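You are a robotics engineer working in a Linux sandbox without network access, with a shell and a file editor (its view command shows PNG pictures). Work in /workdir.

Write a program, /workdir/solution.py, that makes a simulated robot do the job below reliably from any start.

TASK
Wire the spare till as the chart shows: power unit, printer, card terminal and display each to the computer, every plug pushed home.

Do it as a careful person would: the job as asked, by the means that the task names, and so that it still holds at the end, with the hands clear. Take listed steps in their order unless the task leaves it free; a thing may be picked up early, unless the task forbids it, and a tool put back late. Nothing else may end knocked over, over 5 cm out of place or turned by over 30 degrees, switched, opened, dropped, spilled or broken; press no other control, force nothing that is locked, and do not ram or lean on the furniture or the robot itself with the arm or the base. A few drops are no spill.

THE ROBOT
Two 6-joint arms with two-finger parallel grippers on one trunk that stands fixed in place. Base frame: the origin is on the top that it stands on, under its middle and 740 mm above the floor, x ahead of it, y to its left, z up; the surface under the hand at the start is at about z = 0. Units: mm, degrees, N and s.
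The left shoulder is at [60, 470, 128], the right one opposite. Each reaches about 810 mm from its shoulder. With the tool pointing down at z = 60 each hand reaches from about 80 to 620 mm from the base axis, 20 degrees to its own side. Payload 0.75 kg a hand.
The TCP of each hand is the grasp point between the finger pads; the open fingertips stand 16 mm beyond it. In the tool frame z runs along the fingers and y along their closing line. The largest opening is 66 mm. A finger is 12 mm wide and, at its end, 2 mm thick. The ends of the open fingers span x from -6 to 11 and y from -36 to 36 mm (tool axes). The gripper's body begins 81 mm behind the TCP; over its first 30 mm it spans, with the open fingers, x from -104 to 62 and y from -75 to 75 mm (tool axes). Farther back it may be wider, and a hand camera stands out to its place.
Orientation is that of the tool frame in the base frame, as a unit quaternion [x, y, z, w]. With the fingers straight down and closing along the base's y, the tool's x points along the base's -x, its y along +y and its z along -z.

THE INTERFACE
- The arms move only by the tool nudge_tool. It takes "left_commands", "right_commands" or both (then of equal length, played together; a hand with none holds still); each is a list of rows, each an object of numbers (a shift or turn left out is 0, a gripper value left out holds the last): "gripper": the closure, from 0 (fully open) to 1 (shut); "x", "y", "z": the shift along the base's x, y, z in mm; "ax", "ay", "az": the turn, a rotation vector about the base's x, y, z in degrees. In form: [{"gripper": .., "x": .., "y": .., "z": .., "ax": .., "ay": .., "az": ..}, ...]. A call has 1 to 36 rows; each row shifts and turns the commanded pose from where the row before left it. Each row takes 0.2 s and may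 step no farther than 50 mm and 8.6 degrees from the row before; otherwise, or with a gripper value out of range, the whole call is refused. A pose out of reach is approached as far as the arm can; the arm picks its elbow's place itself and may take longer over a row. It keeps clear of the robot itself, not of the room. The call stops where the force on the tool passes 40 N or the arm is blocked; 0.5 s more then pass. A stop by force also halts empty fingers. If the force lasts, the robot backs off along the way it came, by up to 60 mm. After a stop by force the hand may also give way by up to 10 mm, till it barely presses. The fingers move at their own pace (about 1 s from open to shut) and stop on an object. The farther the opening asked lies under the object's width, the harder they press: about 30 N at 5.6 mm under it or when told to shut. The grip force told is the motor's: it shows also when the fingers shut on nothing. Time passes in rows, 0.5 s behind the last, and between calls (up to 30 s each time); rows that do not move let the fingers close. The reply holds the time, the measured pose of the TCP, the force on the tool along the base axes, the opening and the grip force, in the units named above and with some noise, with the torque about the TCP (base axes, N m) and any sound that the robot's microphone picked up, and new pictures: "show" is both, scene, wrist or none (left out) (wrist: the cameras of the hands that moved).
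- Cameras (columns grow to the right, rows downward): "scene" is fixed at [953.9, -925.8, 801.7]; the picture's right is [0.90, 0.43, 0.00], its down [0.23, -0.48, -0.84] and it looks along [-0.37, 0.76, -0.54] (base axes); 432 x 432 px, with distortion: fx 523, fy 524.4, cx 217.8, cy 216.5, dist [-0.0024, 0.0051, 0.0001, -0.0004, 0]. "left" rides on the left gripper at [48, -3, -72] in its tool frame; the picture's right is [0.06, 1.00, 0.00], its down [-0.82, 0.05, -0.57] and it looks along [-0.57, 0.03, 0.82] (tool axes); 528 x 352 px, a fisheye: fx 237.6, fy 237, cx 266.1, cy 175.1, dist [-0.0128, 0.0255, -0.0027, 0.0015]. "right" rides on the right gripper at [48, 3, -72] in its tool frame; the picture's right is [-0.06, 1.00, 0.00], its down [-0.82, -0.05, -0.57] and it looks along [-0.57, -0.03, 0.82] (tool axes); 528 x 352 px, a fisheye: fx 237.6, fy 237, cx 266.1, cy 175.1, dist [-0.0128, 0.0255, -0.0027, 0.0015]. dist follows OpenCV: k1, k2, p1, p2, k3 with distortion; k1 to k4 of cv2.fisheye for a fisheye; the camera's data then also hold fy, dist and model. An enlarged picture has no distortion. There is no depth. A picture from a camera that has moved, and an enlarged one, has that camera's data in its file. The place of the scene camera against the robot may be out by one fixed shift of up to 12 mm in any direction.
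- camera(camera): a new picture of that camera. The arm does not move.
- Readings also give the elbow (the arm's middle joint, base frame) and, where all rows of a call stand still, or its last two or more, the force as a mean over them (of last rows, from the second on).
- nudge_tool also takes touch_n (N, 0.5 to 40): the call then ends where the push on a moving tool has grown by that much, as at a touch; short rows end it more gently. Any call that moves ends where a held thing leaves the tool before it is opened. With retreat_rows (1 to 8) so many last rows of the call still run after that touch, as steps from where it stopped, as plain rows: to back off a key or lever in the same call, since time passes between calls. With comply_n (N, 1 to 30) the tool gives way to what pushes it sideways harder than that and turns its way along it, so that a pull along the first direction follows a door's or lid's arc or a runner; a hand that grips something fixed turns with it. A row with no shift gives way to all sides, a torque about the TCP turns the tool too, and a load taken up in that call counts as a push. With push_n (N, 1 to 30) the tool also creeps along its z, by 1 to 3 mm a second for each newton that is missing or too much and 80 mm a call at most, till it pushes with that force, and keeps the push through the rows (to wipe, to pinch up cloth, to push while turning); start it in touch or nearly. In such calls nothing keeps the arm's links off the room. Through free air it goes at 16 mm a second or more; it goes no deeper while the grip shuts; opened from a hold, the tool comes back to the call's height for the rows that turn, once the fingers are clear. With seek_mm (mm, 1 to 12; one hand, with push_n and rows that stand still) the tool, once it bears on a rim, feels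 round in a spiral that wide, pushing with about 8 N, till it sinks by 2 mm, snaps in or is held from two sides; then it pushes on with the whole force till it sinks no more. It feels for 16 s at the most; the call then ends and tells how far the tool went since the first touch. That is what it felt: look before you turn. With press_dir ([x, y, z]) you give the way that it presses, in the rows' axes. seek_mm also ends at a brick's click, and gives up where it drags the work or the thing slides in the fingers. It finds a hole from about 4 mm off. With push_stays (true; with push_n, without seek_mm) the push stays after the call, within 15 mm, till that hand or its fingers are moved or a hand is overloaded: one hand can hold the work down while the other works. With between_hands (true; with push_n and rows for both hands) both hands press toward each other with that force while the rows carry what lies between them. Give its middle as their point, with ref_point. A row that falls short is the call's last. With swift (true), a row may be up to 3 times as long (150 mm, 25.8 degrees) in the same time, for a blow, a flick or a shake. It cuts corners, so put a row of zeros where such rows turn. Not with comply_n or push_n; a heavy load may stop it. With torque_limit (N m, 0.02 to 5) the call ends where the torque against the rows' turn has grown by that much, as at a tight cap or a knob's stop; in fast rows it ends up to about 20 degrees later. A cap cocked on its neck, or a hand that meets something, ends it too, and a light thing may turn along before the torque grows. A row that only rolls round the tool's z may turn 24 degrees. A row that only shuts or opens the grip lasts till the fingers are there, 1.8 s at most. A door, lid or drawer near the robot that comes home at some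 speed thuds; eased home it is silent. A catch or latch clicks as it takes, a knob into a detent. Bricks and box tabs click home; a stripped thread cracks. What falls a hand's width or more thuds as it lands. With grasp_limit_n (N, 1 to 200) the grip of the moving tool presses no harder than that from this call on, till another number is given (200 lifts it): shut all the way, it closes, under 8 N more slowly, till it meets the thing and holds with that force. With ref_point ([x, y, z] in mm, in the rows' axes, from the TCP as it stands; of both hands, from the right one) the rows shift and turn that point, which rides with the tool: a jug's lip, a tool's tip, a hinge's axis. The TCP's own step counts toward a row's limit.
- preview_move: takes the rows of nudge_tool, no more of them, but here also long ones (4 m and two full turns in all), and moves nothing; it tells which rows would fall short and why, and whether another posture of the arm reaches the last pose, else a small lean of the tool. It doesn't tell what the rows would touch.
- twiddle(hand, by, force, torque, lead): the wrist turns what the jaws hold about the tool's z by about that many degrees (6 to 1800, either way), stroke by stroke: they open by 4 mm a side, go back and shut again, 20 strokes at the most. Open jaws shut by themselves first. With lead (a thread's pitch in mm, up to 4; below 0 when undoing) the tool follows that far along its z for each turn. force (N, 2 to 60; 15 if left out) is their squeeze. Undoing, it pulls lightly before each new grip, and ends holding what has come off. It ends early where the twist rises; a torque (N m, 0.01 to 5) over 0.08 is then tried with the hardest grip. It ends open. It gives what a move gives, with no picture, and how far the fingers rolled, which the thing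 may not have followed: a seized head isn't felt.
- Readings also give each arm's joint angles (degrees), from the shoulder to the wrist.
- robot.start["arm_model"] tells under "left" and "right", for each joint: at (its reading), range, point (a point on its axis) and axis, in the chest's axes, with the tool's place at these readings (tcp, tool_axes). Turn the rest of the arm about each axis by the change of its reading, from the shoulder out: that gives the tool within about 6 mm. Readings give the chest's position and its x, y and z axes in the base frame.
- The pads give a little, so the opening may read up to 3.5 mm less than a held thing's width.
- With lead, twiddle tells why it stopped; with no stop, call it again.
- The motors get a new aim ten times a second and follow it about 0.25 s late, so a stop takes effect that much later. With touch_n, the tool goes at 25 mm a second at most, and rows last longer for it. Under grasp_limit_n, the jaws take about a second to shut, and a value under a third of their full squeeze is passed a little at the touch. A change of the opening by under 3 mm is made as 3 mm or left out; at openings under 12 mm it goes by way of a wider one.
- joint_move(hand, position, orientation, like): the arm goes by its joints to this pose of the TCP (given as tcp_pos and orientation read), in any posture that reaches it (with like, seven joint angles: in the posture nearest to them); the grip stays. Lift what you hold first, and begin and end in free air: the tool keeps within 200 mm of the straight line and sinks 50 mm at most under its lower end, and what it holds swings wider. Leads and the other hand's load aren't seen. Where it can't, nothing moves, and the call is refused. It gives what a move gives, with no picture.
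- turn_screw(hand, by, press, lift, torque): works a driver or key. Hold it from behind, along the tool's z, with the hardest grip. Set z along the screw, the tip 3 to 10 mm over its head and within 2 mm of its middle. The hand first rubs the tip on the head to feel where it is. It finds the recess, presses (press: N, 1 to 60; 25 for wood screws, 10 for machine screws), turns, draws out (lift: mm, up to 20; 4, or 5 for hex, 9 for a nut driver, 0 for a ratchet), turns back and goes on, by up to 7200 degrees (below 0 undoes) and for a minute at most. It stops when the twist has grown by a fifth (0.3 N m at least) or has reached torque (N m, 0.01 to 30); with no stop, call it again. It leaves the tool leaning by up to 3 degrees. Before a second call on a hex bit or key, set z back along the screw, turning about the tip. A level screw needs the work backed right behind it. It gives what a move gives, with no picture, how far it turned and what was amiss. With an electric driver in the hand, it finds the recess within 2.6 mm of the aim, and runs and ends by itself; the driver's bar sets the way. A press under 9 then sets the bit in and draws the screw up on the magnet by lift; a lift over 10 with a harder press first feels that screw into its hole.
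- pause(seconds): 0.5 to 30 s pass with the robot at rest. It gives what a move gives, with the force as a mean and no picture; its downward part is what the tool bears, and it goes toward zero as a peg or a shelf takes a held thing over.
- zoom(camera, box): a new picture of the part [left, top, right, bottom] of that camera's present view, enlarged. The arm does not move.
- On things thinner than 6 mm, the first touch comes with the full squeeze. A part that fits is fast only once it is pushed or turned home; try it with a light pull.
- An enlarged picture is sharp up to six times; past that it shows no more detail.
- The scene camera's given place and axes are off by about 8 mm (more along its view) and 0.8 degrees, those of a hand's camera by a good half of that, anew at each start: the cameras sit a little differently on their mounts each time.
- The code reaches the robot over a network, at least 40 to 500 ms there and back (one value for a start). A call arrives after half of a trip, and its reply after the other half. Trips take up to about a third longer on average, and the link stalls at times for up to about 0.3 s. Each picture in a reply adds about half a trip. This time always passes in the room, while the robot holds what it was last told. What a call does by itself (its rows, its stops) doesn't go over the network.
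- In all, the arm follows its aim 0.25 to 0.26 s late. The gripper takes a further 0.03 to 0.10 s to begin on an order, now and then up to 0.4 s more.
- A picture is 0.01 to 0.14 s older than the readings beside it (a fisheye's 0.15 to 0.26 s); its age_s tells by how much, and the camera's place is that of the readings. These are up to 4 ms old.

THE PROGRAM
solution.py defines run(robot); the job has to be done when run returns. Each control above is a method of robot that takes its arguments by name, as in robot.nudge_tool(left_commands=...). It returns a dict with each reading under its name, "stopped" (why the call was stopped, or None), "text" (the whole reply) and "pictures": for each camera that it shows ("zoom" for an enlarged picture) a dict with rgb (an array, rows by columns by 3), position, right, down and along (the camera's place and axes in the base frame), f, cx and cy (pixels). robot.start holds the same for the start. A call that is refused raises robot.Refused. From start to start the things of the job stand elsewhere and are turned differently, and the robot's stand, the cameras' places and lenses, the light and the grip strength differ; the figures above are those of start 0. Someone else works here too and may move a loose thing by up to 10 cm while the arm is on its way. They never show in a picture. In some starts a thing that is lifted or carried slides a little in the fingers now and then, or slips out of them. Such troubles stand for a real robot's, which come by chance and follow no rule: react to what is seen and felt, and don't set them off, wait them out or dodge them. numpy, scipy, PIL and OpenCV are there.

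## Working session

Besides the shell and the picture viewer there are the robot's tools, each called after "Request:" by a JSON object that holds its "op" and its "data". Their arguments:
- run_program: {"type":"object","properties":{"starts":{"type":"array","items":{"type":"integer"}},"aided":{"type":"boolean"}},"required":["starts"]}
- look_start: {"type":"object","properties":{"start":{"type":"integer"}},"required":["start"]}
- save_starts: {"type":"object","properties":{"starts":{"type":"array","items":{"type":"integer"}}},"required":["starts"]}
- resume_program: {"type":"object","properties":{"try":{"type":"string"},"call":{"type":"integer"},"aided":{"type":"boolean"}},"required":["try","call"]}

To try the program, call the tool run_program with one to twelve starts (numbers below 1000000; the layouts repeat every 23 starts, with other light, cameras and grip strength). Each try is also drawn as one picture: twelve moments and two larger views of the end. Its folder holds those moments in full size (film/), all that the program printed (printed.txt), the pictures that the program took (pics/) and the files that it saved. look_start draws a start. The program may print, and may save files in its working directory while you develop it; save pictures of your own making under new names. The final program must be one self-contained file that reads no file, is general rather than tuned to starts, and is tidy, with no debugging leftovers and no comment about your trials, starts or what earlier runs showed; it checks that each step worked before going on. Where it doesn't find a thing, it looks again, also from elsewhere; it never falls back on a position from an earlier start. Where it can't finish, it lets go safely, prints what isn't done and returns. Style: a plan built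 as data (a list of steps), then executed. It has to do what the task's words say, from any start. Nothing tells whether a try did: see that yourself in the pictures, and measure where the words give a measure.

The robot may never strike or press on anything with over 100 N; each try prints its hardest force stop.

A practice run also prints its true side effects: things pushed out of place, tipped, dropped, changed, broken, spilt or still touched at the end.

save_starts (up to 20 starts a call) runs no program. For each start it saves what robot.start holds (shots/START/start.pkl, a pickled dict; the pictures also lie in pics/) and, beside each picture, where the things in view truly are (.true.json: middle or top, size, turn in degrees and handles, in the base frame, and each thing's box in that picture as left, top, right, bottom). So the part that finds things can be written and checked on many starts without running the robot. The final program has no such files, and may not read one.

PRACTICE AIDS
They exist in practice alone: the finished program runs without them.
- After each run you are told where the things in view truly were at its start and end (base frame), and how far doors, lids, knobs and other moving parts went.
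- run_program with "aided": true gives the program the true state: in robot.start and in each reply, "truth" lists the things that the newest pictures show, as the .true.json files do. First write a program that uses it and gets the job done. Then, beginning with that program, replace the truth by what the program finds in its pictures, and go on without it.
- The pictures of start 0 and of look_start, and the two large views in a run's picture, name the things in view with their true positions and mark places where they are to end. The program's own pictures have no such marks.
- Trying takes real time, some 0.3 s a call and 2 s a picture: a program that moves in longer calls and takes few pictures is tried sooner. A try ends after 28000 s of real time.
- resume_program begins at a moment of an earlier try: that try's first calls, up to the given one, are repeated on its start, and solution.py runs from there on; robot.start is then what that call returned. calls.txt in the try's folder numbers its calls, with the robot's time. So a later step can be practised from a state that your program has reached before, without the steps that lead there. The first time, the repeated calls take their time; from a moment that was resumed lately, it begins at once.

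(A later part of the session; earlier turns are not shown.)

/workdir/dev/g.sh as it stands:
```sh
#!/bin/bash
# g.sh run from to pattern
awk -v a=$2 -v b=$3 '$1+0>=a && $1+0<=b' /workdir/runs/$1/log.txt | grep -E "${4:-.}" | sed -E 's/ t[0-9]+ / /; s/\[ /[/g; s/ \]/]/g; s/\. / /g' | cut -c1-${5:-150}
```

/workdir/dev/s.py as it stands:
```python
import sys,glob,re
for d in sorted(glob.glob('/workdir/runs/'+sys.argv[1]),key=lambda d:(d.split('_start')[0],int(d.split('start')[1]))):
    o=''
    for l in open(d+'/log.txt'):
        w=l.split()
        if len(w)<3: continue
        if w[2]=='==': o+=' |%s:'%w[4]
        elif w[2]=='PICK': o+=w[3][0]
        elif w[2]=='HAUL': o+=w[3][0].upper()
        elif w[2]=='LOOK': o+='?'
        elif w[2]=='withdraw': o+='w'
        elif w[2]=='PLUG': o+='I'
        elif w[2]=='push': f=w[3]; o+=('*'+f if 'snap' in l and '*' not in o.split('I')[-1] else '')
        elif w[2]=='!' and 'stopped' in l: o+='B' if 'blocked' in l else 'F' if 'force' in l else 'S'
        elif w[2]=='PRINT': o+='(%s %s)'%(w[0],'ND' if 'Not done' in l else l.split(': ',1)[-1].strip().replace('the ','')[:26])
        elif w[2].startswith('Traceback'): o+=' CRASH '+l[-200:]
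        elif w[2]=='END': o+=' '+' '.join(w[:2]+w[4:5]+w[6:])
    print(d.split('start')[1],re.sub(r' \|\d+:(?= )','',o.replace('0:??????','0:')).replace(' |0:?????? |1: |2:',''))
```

Request:
{"op": "run_program", "data": {"starts": [26,31,32,36,44,42,39,23,30,33,41,27], "aided": true}}

```text
start 26: the program ran to its end; ended at 1407 s after 916 calls; force stops 0; side effects: none; picture: runs/034_start26/film.png
truly, at the start (base frame, mm): red lead middle [459.0, 30.0, 3.0]; red plug middle [511.0, -83.0, 6.0], turned -153.0 degrees; red plug middle [468.0, -105.0, 6.0], turned -153.0 degrees; blue lead middle [600.0, 164.0, 3.0]; blue plug middle [626.0, 34.0, 6.0], turned -179.0 degrees; blue plug middle [578.0, 33.0, 6.0], turned -179.0 degrees; yellow lead middle [475.0, -337.0, 4.0]; yellow plug middle [499.0, -207.0, 6.0], turned -5.0 degrees; yellow plug middle [452.0, -205.0, 6.0], turned 0.0 degrees; green lead middle [545.0, -327.0, 4.0]; green plug middle [619.0, -219.0, 6.0], turned -26.0 degrees; green plug middle [578.0, -198.0, 6.0], turned -19.0 degrees; wiring chart middle [173.0, -184.0, 210.0], turned 77.0 degrees
truly, at the end (base frame, mm): red lead middle [556.0, -302.0, 17.0]; red plug middle [441.0, -410.0, 35.0], turned 91.0 degrees; red plug middle [440.0, -178.0, 36.0], turned 90.0 degrees; blue lead middle [564.0, -212.0, 16.0]; blue plug middle [441.0, -295.0, 36.0], turned 90.0 degrees; blue plug middle [441.0, -126.0, 36.0], turned 90.0 degrees; yellow lead middle [565.0, 7.0, 15.0]; yellow plug middle [439.0, 80.0, 36.0], turned 90.0 degrees; yellow plug middle [439.0, -74.0, 36.0], turned 90.0 degrees; green lead middle [559.0, 88.0, 18.0]; green plug middle [441.0, 200.0, 36.0], turned 90.0 degrees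; green plug middle [441.0, -22.0, 36.0], turned 91.0 degrees

start 31: the program ran to its end; ended at 1319 s after 891 calls; force stops 0; side effects: none; picture: runs/034_start31/film.png
truly, at the start (base frame, mm): red lead middle [572.0, 209.0, 3.0]; red plug middle [518.0, 92.0, 6.0], turned 151.0 degrees; red plug middle [479.0, 113.0, 6.0], turned 144.0 degrees; blue lead middle [639.0, 193.0, 4.0]; blue plug middle [629.0, 61.0, 6.0], turned 167.0 degrees; blue plug middle [582.0, 74.0, 6.0], turned 164.0 degrees; yellow lead middle [553.0, -314.0, 3.0]; yellow plug middle [541.0, -181.0, 6.0], turned 16.0 degrees; yellow plug middle [495.0, -194.0, 6.0], turned 16.0 degrees; green lead middle [519.0, -186.0, 4.0]; green plug middle [583.0, -71.0, 6.0], turned -16.0 degrees; green plug middle [537.0, -58.0, 6.0], turned -16.0 degrees; wiring chart middle [135.0, -19.0, 210.0], turned 88.0 degrees
truly, at the end (base frame, mm): red lead middle [557.0, -245.0, 16.0]; red plug middle [440.0, -360.0, 36.0], turned 90.0 degrees; red plug middle [441.0, -128.0, 35.0], turned 89.0 degrees; blue lead middle [564.0, -162.0, 16.0]; blue plug middle [441.0, -245.0, 36.0], turned 91.0 degrees; blue plug middle [441.0, -77.0, 36.0], turned 89.0 degrees; yellow lead middle [566.0, 53.0, 16.0]; yellow plug middle [439.0, 130.0, 36.0], turned 89.0 degrees; yellow plug middle [440.0, -24.0, 36.0], turned 90.0 degrees; green lead middle [560.0, 138.0, 17.0]; green plug middle [441.0, 250.0, 36.0], turned 90.0 degrees; green plug middle [441.0, 28.0, 35.0], turned 90.0 degrees

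start 32: the program ran to its end; ended at 2088 s after 1111 calls; force stops 1, the hardest at 40 N; side effects: spare blue lead is still touched; picture: runs/034_start32/film.png
truly, at the start (base frame, mm): red lead middle [115.0, -237.0, 3.0]; red plug middle [91.0, -107.0, 6.0], turned 0.0 degrees; red plug middle [139.0, -107.0, 6.0], turned 0.0 degrees; blue lead middle [29.0, -233.0, 3.0]; blue plug middle [5.0, -104.0, 6.0], turned 0.0 degrees; blue plug middle [53.0, -104.0, 6.0], turned 0.0 degrees; yellow lead middle [146.0, 227.0, 3.0]; yellow plug middle [105.0, 108.0, 6.0], turned 157.0 degrees; yellow plug middle [150.0, 89.0, 6.0], turned 157.0 degrees; green lead middle [-17.0, 244.0, 3.0]; green plug middle [-31.0, 113.0, 6.0], turned -175.0 degrees; green plug middle [17.0, 117.0, 6.0], turned -175.0 degrees; wiring chart middle [472.0, 43.0, 210.0], turned -88.0 degrees
truly, at the end (base frame, mm): red lead middle [44.0, 137.0, 15.0]; red plug middle [159.0, 260.0, 36.0], turned -91.0 degrees; red plug middle [159.0, 28.0, 36.0], turned -91.0 degrees; blue lead middle [35.0, 70.0, 35.0]; blue plug middle [159.0, 145.0, 36.0], turned -89.0 degrees; blue plug middle [159.0, -23.0, 36.0], turned -93.0 degrees; yellow lead middle [36.0, -169.0, 17.0]; yellow plug middle [161.0, -230.0, 35.0], turned -89.0 degrees; yellow plug middle [161.0, -76.0, 36.0], turned -89.0 degrees; green lead middle [193.0, -629.0, 3.0]; green plug middle [285.0, -531.0, 6.0], turned -29.0 degrees; green plug middle [226.0, -501.0, 6.0], turned -30.0 degrees

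start 36: the program ran to its end; ended at 1657 s after 1060 calls; force stops 0; side effects: none; picture: runs/034_start36/film.png
truly, at the start (base frame, mm): red lead middle [464.0, 74.0, 3.0]; red plug middle [526.0, -32.0, 6.0], turned -146.0 degrees; red plug middle [487.0, -59.0, 6.0], turned -146.0 degrees; blue lead middle [636.0, 173.0, 3.0]; blue plug middle [595.0, 48.0, 6.0], turned 152.0 degrees; blue plug middle [553.0, 71.0, 6.0], turned 152.0 degrees; yellow lead middle [522.0, -279.0, 3.0]; yellow plug middle [516.0, -146.0, 6.0], turned 13.0 degrees; yellow plug middle [468.0, -155.0, 6.0], turned 14.0 degrees; green lead middle [584.0, -371.0, 4.0]; green plug middle [621.0, -235.0, 6.0], turned -7.0 degrees; green plug middle [573.0, -250.0, 6.0], turned -12.0 degrees; wiring chart middle [150.0, -177.0, 210.0], turned 97.0 degrees
truly, at the end (base frame, mm): red lead middle [556.0, -253.0, 18.0]; red plug middle [441.0, -360.0, 35.0], turned 90.0 degrees; red plug middle [441.0, -128.0, 36.0], turned 89.0 degrees; blue lead middle [564.0, -161.0, 15.0]; blue plug middle [441.0, -244.0, 36.0], turned 91.0 degrees; blue plug middle [441.0, -76.0, 35.0], turned 89.0 degrees; yellow lead middle [565.0, 53.0, 16.0]; yellow plug middle [439.0, 130.0, 36.0], turned 89.0 degrees; yellow plug middle [439.0, -24.0, 36.0], turned 90.0 degrees; green lead middle [559.0, 138.0, 18.0]; green plug middle [441.0, 250.0, 36.0], turned 90.0 degrees; green plug middle [441.0, 28.0, 36.0], turned 90.0 degrees

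start 44: the program ran to its end; ended at 2364 s after 1351 calls; force stops 1, the hardest at 40 N; side effects: none; picture: runs/034_start44/film.png
truly, at the start (base frame, mm): red lead middle [554.0, 326.0, 3.0]; red plug middle [522.0, 198.0, 6.0], turned 156.0 degrees; red plug middle [478.0, 218.0, 6.0], turned 156.0 degrees; blue lead middle [652.0, 174.0, 2.0]; blue plug middle [631.0, 43.0, 6.0], turned 160.0 degrees; blue plug middle [586.0, 60.0, 6.0], turned 160.0 degrees; yellow lead middle [469.0, -161.0, 3.0]; yellow plug middle [503.0, -31.0, 6.0], turned -5.0 degrees; yellow plug middle [456.0, -27.0, 6.0], turned -5.0 degrees; green lead middle [618.0, -192.0, 3.0]; green plug middle [642.0, -62.0, 6.0], turned 0.0 degrees; green plug middle [594.0, -62.0, 6.0], turned 0.0 degrees; wiring chart middle [213.0, 13.0, 210.0], turned 94.0 degrees
truly, at the end (base frame, mm): red lead middle [557.0, -143.0, 16.0]; red plug middle [440.0, -260.0, 36.0], turned 90.0 degrees; red plug middle [441.0, -28.0, 35.0], turned 89.0 degrees; blue lead middle [564.0, -65.0, 17.0]; blue plug middle [440.0, -145.0, 36.0], turned 90.0 degrees; blue plug middle [441.0, 23.0, 36.0], turned 88.0 degrees; yellow lead middle [548.0, 153.0, 19.0]; yellow plug middle [439.0, 230.0, 36.0], turned 90.0 degrees; yellow plug middle [439.0, 76.0, 36.0], turned 90.0 degrees; green lead middle [559.0, 239.0, 16.0]; green plug middle [441.0, 350.0, 35.0], turned 90.0 degrees; green plug middle [441.0, 128.0, 35.0], turned 90.0 degrees

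start 42: the program ran to its end; ended at 2060 s after 1351 calls; force stops 0; side effects: none; picture: runs/034_start42/film.png
truly, at the start (base frame, mm): red lead middle [504.0, 2.0, 3.0]; red plug middle [531.0, -128.0, 6.0], turned -179.0 degrees; red plug middle [483.0, -129.0, 6.0], turned -179.0 degrees; blue lead middle [626.0, -25.0, 3.0]; blue plug middle [644.0, -156.0, 6.0], turned 177.0 degrees; blue plug middle [596.0, -154.0, 6.0], turned 177.0 degrees; yellow lead middle [479.0, -373.0, 3.0]; yellow plug middle [525.0, -250.0, 6.0], turned -15.0 degrees; yellow plug middle [479.0, -237.0, 6.0], turned -15.0 degrees; green lead middle [602.0, -451.0, 3.0]; green plug middle [611.0, -319.0, 6.0], turned 7.0 degrees; green plug middle [563.0, -324.0, 6.0], turned 7.0 degrees; wiring chart middle [191.0, -36.0, 210.0], turned 95.0 degrees
truly, at the end (base frame, mm): red lead middle [557.0, -343.0, 18.0]; red plug middle [440.0, -460.0, 36.0], turned 90.0 degrees; red plug middle [440.0, -228.0, 36.0], turned 90.0 degrees; blue lead middle [564.0, -262.0, 16.0]; blue plug middle [441.0, -345.0, 36.0], turned 91.0 degrees; blue plug middle [441.0, -176.0, 36.0], turned 90.0 degrees; yellow lead middle [555.0, 6.0, 19.0]; yellow plug middle [459.0, 104.0, 9.0], turned 116.0 degrees; yellow plug middle [439.0, -123.0, 36.0], turned 92.0 degrees; green lead middle [594.0, 110.0, 10.0]; green plug middle [441.0, 150.0, 36.0], turned 90.0 degrees; green plug middle [520.0, -22.0, 6.0], turned 129.0 degrees

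start 39: the program ran to its end; ended at 1347 s after 953 calls; force stops 0; side effects: none; picture: runs/034_start39/film.png
truly, at the start (base frame, mm): red lead middle [466.0, 160.0, 3.0]; red plug middle [474.0, 25.0, 6.0], turned 157.0 degrees; red plug middle [430.0, 44.0, 6.0], turned 157.0 degrees; blue lead middle [536.0, 302.0, 3.0]; blue plug middle [547.0, 171.0, 6.0], turned 174.0 degrees; blue plug middle [499.0, 176.0, 6.0], turned 174.0 degrees; yellow lead middle [436.0, -219.0, 3.0]; yellow plug middle [459.0, -87.0, 6.0], turned 0.0 degrees; yellow plug middle [411.0, -88.0, 6.0], turned 0.0 degrees; green lead middle [538.0, -179.0, 3.0]; green plug middle [562.0, -49.0, 6.0], turned 0.0 degrees; green plug middle [514.0, -49.0, 6.0], turned 0.0 degrees; wiring chart middle [139.0, 6.0, 210.0], turned 92.0 degrees
truly, at the end (base frame, mm): red lead middle [505.0, -182.0, 17.0]; red plug middle [391.0, -310.0, 35.0], turned 91.0 degrees; red plug middle [391.0, -78.0, 36.0], turned 90.0 degrees; blue lead middle [514.0, -109.0, 18.0]; blue plug middle [391.0, -195.0, 37.0], turned 90.0 degrees; blue plug middle [391.0, -26.0, 36.0], turned 90.0 degrees; yellow lead middle [515.0, 101.0, 16.0]; yellow plug middle [389.0, 180.0, 36.0], turned 90.0 degrees; yellow plug middle [389.0, 26.0, 36.0], turned 90.0 degrees; green lead middle [509.0, 193.0, 17.0]; green plug middle [391.0, 300.0, 36.0], turned 90.0 degrees; green plug middle [391.0, 78.0, 36.0], turned 90.0 degrees

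start 23: the program ran to its end; ended at 1366 s after 926 calls; force stops 2, the hardest at 40 N; side effects: none; picture: runs/034_start23/film.png
truly, at the start (base frame, mm): red lead middle [473.0, 280.0, 3.0]; red plug middle [504.0, 152.0, 6.0], turned -177.0 degrees; red plug middle [456.0, 149.0, 6.0], turned -177.0 degrees; blue lead middle [555.0, 243.0, 3.0]; blue plug middle [614.0, 124.0, 6.0], turned -164.0 degrees; blue plug middle [567.0, 111.0, 6.0], turned -164.0 degrees; yellow lead middle [526.0, -241.0, 3.0]; yellow plug middle [531.0, -108.0, 6.0], turned 8.0 degrees; yellow plug middle [484.0, -114.0, 6.0], turned 8.0 degrees; green lead middle [575.0, -120.0, 3.0]; green plug middle [563.0, 11.0, 6.0], turned 13.0 degrees; green plug middle [517.0, 0.0, 6.0], turned 13.0 degrees; wiring chart middle [169.0, -50.0, 210.0], turned 86.0 degrees
truly, at the end (base frame, mm): red lead middle [557.0, -193.0, 16.0]; red plug middle [440.0, -310.0, 35.0], turned 90.0 degrees; red plug middle [440.0, -78.0, 36.0], turned 90.0 degrees; blue lead middle [565.0, -110.0, 17.0]; blue plug middle [441.0, -195.0, 36.0], turned 90.0 degrees; blue plug middle [442.0, -26.0, 35.0], turned 89.0 degrees; yellow lead middle [565.0, 104.0, 16.0]; yellow plug middle [439.0, 180.0, 36.0], turned 90.0 degrees; yellow plug middle [439.0, 26.0, 36.0], turned 90.0 degrees; green lead middle [559.0, 192.0, 17.0]; green plug middle [441.0, 300.0, 36.0], turned 89.0 degrees; green plug middle [441.0, 78.0, 36.0], turned 90.0 degrees

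start 30: the program ran to its end; ended at 1644 s after 954 calls; force stops 0; side effects: none; picture: runs/034_start30/film.png
truly, at the start (base frame, mm): red lead middle [518.0, 170.0, 3.0]; red plug middle [517.0, 38.0, 6.0], turned 169.0 degrees; red plug middle [470.0, 47.0, 6.0], turned 169.0 degrees; blue lead middle [640.0, 242.0, 3.0]; blue plug middle [625.0, 111.0, 6.0], turned 163.0 degrees; blue plug middle [579.0, 125.0, 6.0], turned 163.0 degrees; yellow lead middle [488.0, -302.0, 3.0]; yellow plug middle [531.0, -175.0, 6.0], turned -8.0 degrees; yellow plug middle [483.0, -168.0, 6.0], turned -8.0 degrees; green lead middle [572.0, -192.0, 3.0]; green plug middle [620.0, -71.0, 6.0], turned -16.0 degrees; green plug middle [574.0, -58.0, 6.0], turned -16.0 degrees; wiring chart middle [174.0, -137.0, 210.0], turned 97.0 degrees
truly, at the end (base frame, mm): red lead middle [557.0, -245.0, 16.0]; red plug middle [441.0, -360.0, 35.0], turned 91.0 degrees; red plug middle [441.0, -128.0, 35.0], turned 91.0 degrees; blue lead middle [564.0, -162.0, 16.0]; blue plug middle [441.0, -245.0, 36.0], turned 90.0 degrees; blue plug middle [441.0, -76.0, 36.0], turned 90.0 degrees; yellow lead middle [565.0, 56.0, 16.0]; yellow plug middle [439.0, 130.0, 36.0], turned 90.0 degrees; yellow plug middle [439.0, -24.0, 35.0], turned 90.0 degrees; green lead middle [559.0, 143.0, 18.0]; green plug middle [441.0, 250.0, 36.0], turned 90.0 degrees; green plug middle [441.0, 28.0, 36.0], turned 90.0 degrees

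start 33: the program ran to its end; ended at 1363 s after 963 calls; force stops 0; side effects: none; picture: runs/034_start33/film.png
truly, at the start (base frame, mm): red lead middle [509.0, 74.0, 3.0]; red plug middle [547.0, -52.0, 6.0], turned -174.0 degrees; red plug middle [499.0, -58.0, 6.0], turned -174.0 degrees; blue lead middle [589.0, 242.0, 3.0]; blue plug middle [630.0, 116.0, 6.0], turned -173.0 degrees; blue plug middle [582.0, 110.0, 6.0], turned -173.0 degrees; yellow lead middle [497.0, -326.0, 3.0]; yellow plug middle [487.0, -193.0, 6.0], turned 15.0 degrees; yellow plug middle [440.0, -205.0, 6.0], turned 15.0 degrees; green lead middle [651.0, -328.0, 2.0]; green plug middle [623.0, -199.0, 6.0], turned 23.0 degrees; green plug middle [578.0, -218.0, 6.0], turned 23.0 degrees; wiring chart middle [168.0, -125.0, 210.0], turned 88.0 degrees
truly, at the end (base frame, mm): red lead middle [558.0, -244.0, 17.0]; red plug middle [442.0, -360.0, 36.0], turned 91.0 degrees; red plug middle [440.0, -128.0, 36.0], turned 90.0 degrees; blue lead middle [564.0, -163.0, 12.0]; blue plug middle [441.0, -245.0, 35.0], turned 91.0 degrees; blue plug middle [441.0, -77.0, 35.0], turned 87.0 degrees; yellow lead middle [565.0, 59.0, 15.0]; yellow plug middle [439.0, 130.0, 36.0], turned 89.0 degrees; yellow plug middle [439.0, -24.0, 36.0], turned 91.0 degrees; green lead middle [560.0, 139.0, 18.0]; green plug middle [441.0, 250.0, 36.0], turned 89.0 degrees; green plug middle [442.0, 28.0, 36.0], turned 90.0 degrees

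start 41: the program ran to its end; ended at 1632 s after 966 calls; force stops 2, the hardest at 40 N; side effects: none; picture: runs/034_start41/film.png
truly, at the start (base frame, mm): red lead middle [502.0, 93.0, 3.0]; red plug middle [552.0, -36.0, 6.0], turned -169.0 degrees; red plug middle [501.0, -34.0, 6.0], turned -165.0 degrees; blue lead middle [514.0, 161.0, 4.0]; blue plug middle [596.0, 58.0, 6.0], turned -150.0 degrees; blue plug middle [554.0, 34.0, 6.0], turned -152.0 degrees; yellow lead middle [458.0, -282.0, 3.0]; yellow plug middle [501.0, -161.0, 6.0], turned -20.0 degrees; yellow plug middle [456.0, -145.0, 6.0], turned -20.0 degrees; green lead middle [614.0, -260.0, 3.0]; green plug middle [640.0, -130.0, 6.0], turned -1.0 degrees; green plug middle [592.0, -129.0, 6.0], turned -1.0 degrees; wiring chart middle [146.0, -140.0, 210.0], turned 94.0 degrees
truly, at the end (base frame, mm): red lead middle [557.0, -245.0, 17.0]; red plug middle [440.0, -360.0, 36.0], turned 90.0 degrees; red plug middle [441.0, -128.0, 35.0], turned 90.0 degrees; blue lead middle [563.0, -161.0, 13.0]; blue plug middle [441.0, -245.0, 36.0], turned 90.0 degrees; blue plug middle [441.0, -76.0, 35.0], turned 90.0 degrees; yellow lead middle [564.0, 67.0, 17.0]; yellow plug middle [439.0, 129.0, 36.0], turned 88.0 degrees; yellow plug middle [439.0, -24.0, 36.0], turned 90.0 degrees; green lead middle [559.0, 139.0, 19.0]; green plug middle [441.0, 250.0, 35.0], turned 90.0 degrees; green plug middle [441.0, 28.0, 37.0], turned 90.0 degrees

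start 27: the program ran to its end; ended at 1422 s after 907 calls; force stops 1, the hardest at 40 N; side effects: none; picture: runs/034_start27/film.png
truly, at the start (base frame, mm): red lead middle [465.0, 233.0, 3.0]; red plug middle [519.0, 116.0, 6.0], turned -160.0 degrees; red plug middle [474.0, 100.0, 6.0], turned -160.0 degrees; blue lead middle [564.0, 105.0, 3.0]; blue plug middle [623.0, -11.0, 6.0], turned -159.0 degrees; blue plug middle [578.0, -28.0, 6.0], turned -159.0 degrees; yellow lead middle [470.0, -319.0, 3.0]; yellow plug middle [535.0, -208.0, 6.0], turned -29.0 degrees; yellow plug middle [493.0, -184.0, 6.0], turned -29.0 degrees; green lead middle [616.0, -306.0, 3.0]; green plug middle [636.0, -176.0, 6.0], turned 2.0 degrees; green plug middle [588.0, -177.0, 6.0], turned 2.0 degrees; wiring chart middle [127.0, -69.0, 210.0], turned 92.0 degrees
truly, at the end (base frame, mm): red lead middle [556.0, -249.0, 16.0]; red plug middle [440.0, -360.0, 35.0], turned 90.0 degrees; red plug middle [441.0, -128.0, 35.0], turned 90.0 degrees; blue lead middle [563.0, -166.0, 14.0]; blue plug middle [440.0, -245.0, 36.0], turned 90.0 degrees; blue plug middle [441.0, -77.0, 36.0], turned 88.0 degrees; yellow lead middle [564.0, 66.0, 16.0]; yellow plug middle [439.0, 130.0, 36.0], turned 89.0 degrees; yellow plug middle [439.0, -24.0, 35.0], turned 89.0 degrees; green lead middle [559.0, 140.0, 17.0]; green plug middle [441.0, 250.0, 36.0], turned 90.0 degrees; green plug middle [442.0, 28.0, 35.0], turned 90.0 degrees
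```

```bash
cd /workdir/dev; python s.py '034*'
```

```text
23  |4:RL |5:RL |6:LR(272 fingers did not get cord a)R |7:LR |8:rI*20.00rI*12.00 |9:R |10:rI*20.00rI*16.00 |11:??L |12:lI*16.00lI*16.00 |13:?L |14:lI*12.00lIFFw*20.00 926 t1364 1939 157 filled 8
26  |4:RL |5:RL |6:??LR |7:rI*12.00rI*16.00 |8:LR |9:rI*20.00rI*16.00 |10:??L |11:lI*16.00lrI*16.00 |12:?L |13:lrI*20.00lI*16.00 916 t1404 2044 166 filled 8
27  |4:RL |5:RL |6:LR |7:rI*16.00rI*16.00 |8:???LLR |9:rI*16.00rI*20.00 |10:L |11:lIF*22.50lrI*16.00 |12:L |13:lI*20.00lI*20.00 907 t1419 2000 162 filled 8
30  |4:RL |5:RL |6:LR |7:rrI*12.00rI*16.00 |8:LR(460 fingers did not get cord a)R |9:r(517 jaws shut to 0.0 mm, which)rI*20.00rI*20.00 |10:L |11:lI*20.00lrI*12.00 |12:L |13:lI*16.00lI*16.00 954 t1638 2156 179 filled 8
31  |4:RL |5:RL |6:LR |7:rI*16.00rI*12.00 |8:LR |9:rI*12.00rI*16.00 |10:L |11:lI*12.00lrI*20.00 |12:L |13:lI*16.00lI*20.00 891 t1316 1961 149 filled 8
32  |4:LFR |5:LR |6:RL |7:R(290 fingers did not get cord a)R(330 fingers did not get cord a)R(372 fingers did not get cord a)R(412 fingers did not get cord a)(417 ND) |8:rlI*16.00lI*25.00 |9:L |10:?lI*16.00lI*20.00 |11:?R |12:rlIwBBBB*20.50rI*22.50 |13:???(916 neither hand reaches socke)?(930 neither hand reaches socke)??(947 neither hand reaches socke)?(961 neither hand reaches socke)(963 ND) |14:??(978 neither hand reaches socke)?(993 neither hand reaches socke)?(1007 neither hand reaches socke)??(1024 neither hand reaches socke)??(1041 neither hand reaches socke)(1043 ND) |19:??(1067 neither hand reaches socke)??(1085 neither hand reaches socke)?(1100 neither hand reaches socke)(1102 ND) 1111 t2081 3875 350 filled 6
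33  |1:S(70 stopped in row 6 (right ha) |4:RRL |5:RL |6:LR |7:rI*16.00rI*16.00 |8:LR |9:rI*12.00rI*16.00 |10:??L |11:lI*16.00lrIrI*12.00 |12:?L |13:lI*16.00lI*16.00 963 t1362 1994 160 filled 8
36  |4:RL |5:RL |6:LLR(293 fingers did not get cord a)R |7:rI*20.00rrI*16.00 |8:LR |9:rI*16.00rI*16.00 |10:L(628 cord is not where it was s)L(644 cord is not where it was s)LL(689 cord is not where it was s)L(705 cord is not where it was s)(708 ND) |11:lllI*16.00lrI*16.00 |12:L |13:lI*12.00lI*16.00 1060 t1653 2280 204 filled 8
39  |4:RL |5:RL |6:LR |7:LR |8:rI*20.00rI*12.00 |9:???R |10:rI*16.00rI*16.00 |11:L |12:???LlI*12.00lI*16.00 |13:L |14:??lI*16.00???LlI*16.00 953 t1345 1950 195 filled 8
41  |4:RL |5:RL |6:LR |7:rI*12.00rI*16.00 |8:LR(431 fingers did not get cord a)R |9:rI*16.00rI*12.00 |10:??L |11:lI*12.00lrIwF*22.50 |12:?L |13:llI*20.00lIF*18.00 966 t1626 2198 175 filled 8
42  |4:RL |5:RL |6:LR |7:rI*12.00rI*22.50 |8:LR |9:rI*16.00rI*20.00 |10:??LR |11:rI*16.00llIlIlIlI(843 a plug does not come to li)lIlIlI??l(978 jaws shut to 18.1 mm, whic)Rl(1032 jaws shut to 18.6 mm, whic)R(1043 cord is not where it was s)R(1077 fingers did not get cord a)(1082 ND) |12:?L |13:lI*12.00rrrrr(1312 jaws shut to 21.6 mm, whic)r CRASH main.py", line 745, in call reply = getattr(self.robot, control)(**arguments) File "/workdir/dev/dbg.py", line 13, in g if s.n>1350: raise SystemError('cap') ^^^^^^^^^^^^^^^^^^^^^^^^ SystemError: cap
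 1351 t2059 2797 247 filled 6
44  |4:RL |5:RL |6:LLR |7:LR |8:rI*16.00rI*16.00 |9:?R |10:rlIF*18.00rIrI*20.00 |11:L |12:???L???L???L???L???L(952 a plug does not come to li)???LL??lI*16.00???LlI*20.00 |13:L |14:?lI*16.00lI*20.00 CRASH oom"], self.scene_gains, whole.pose) ~~~~~~~~~~~~~~~^^^^^^^^^^^^^^^^^^^^^^^^^ File "/workdir/dev/dbg.py", line 13, in g if s.n>1350: raise SystemError('cap') ^^^^^^^^^^^^^^^^^^^^^^^^ SystemError: cap
 1351 t2362 2907 260 filled 8
```

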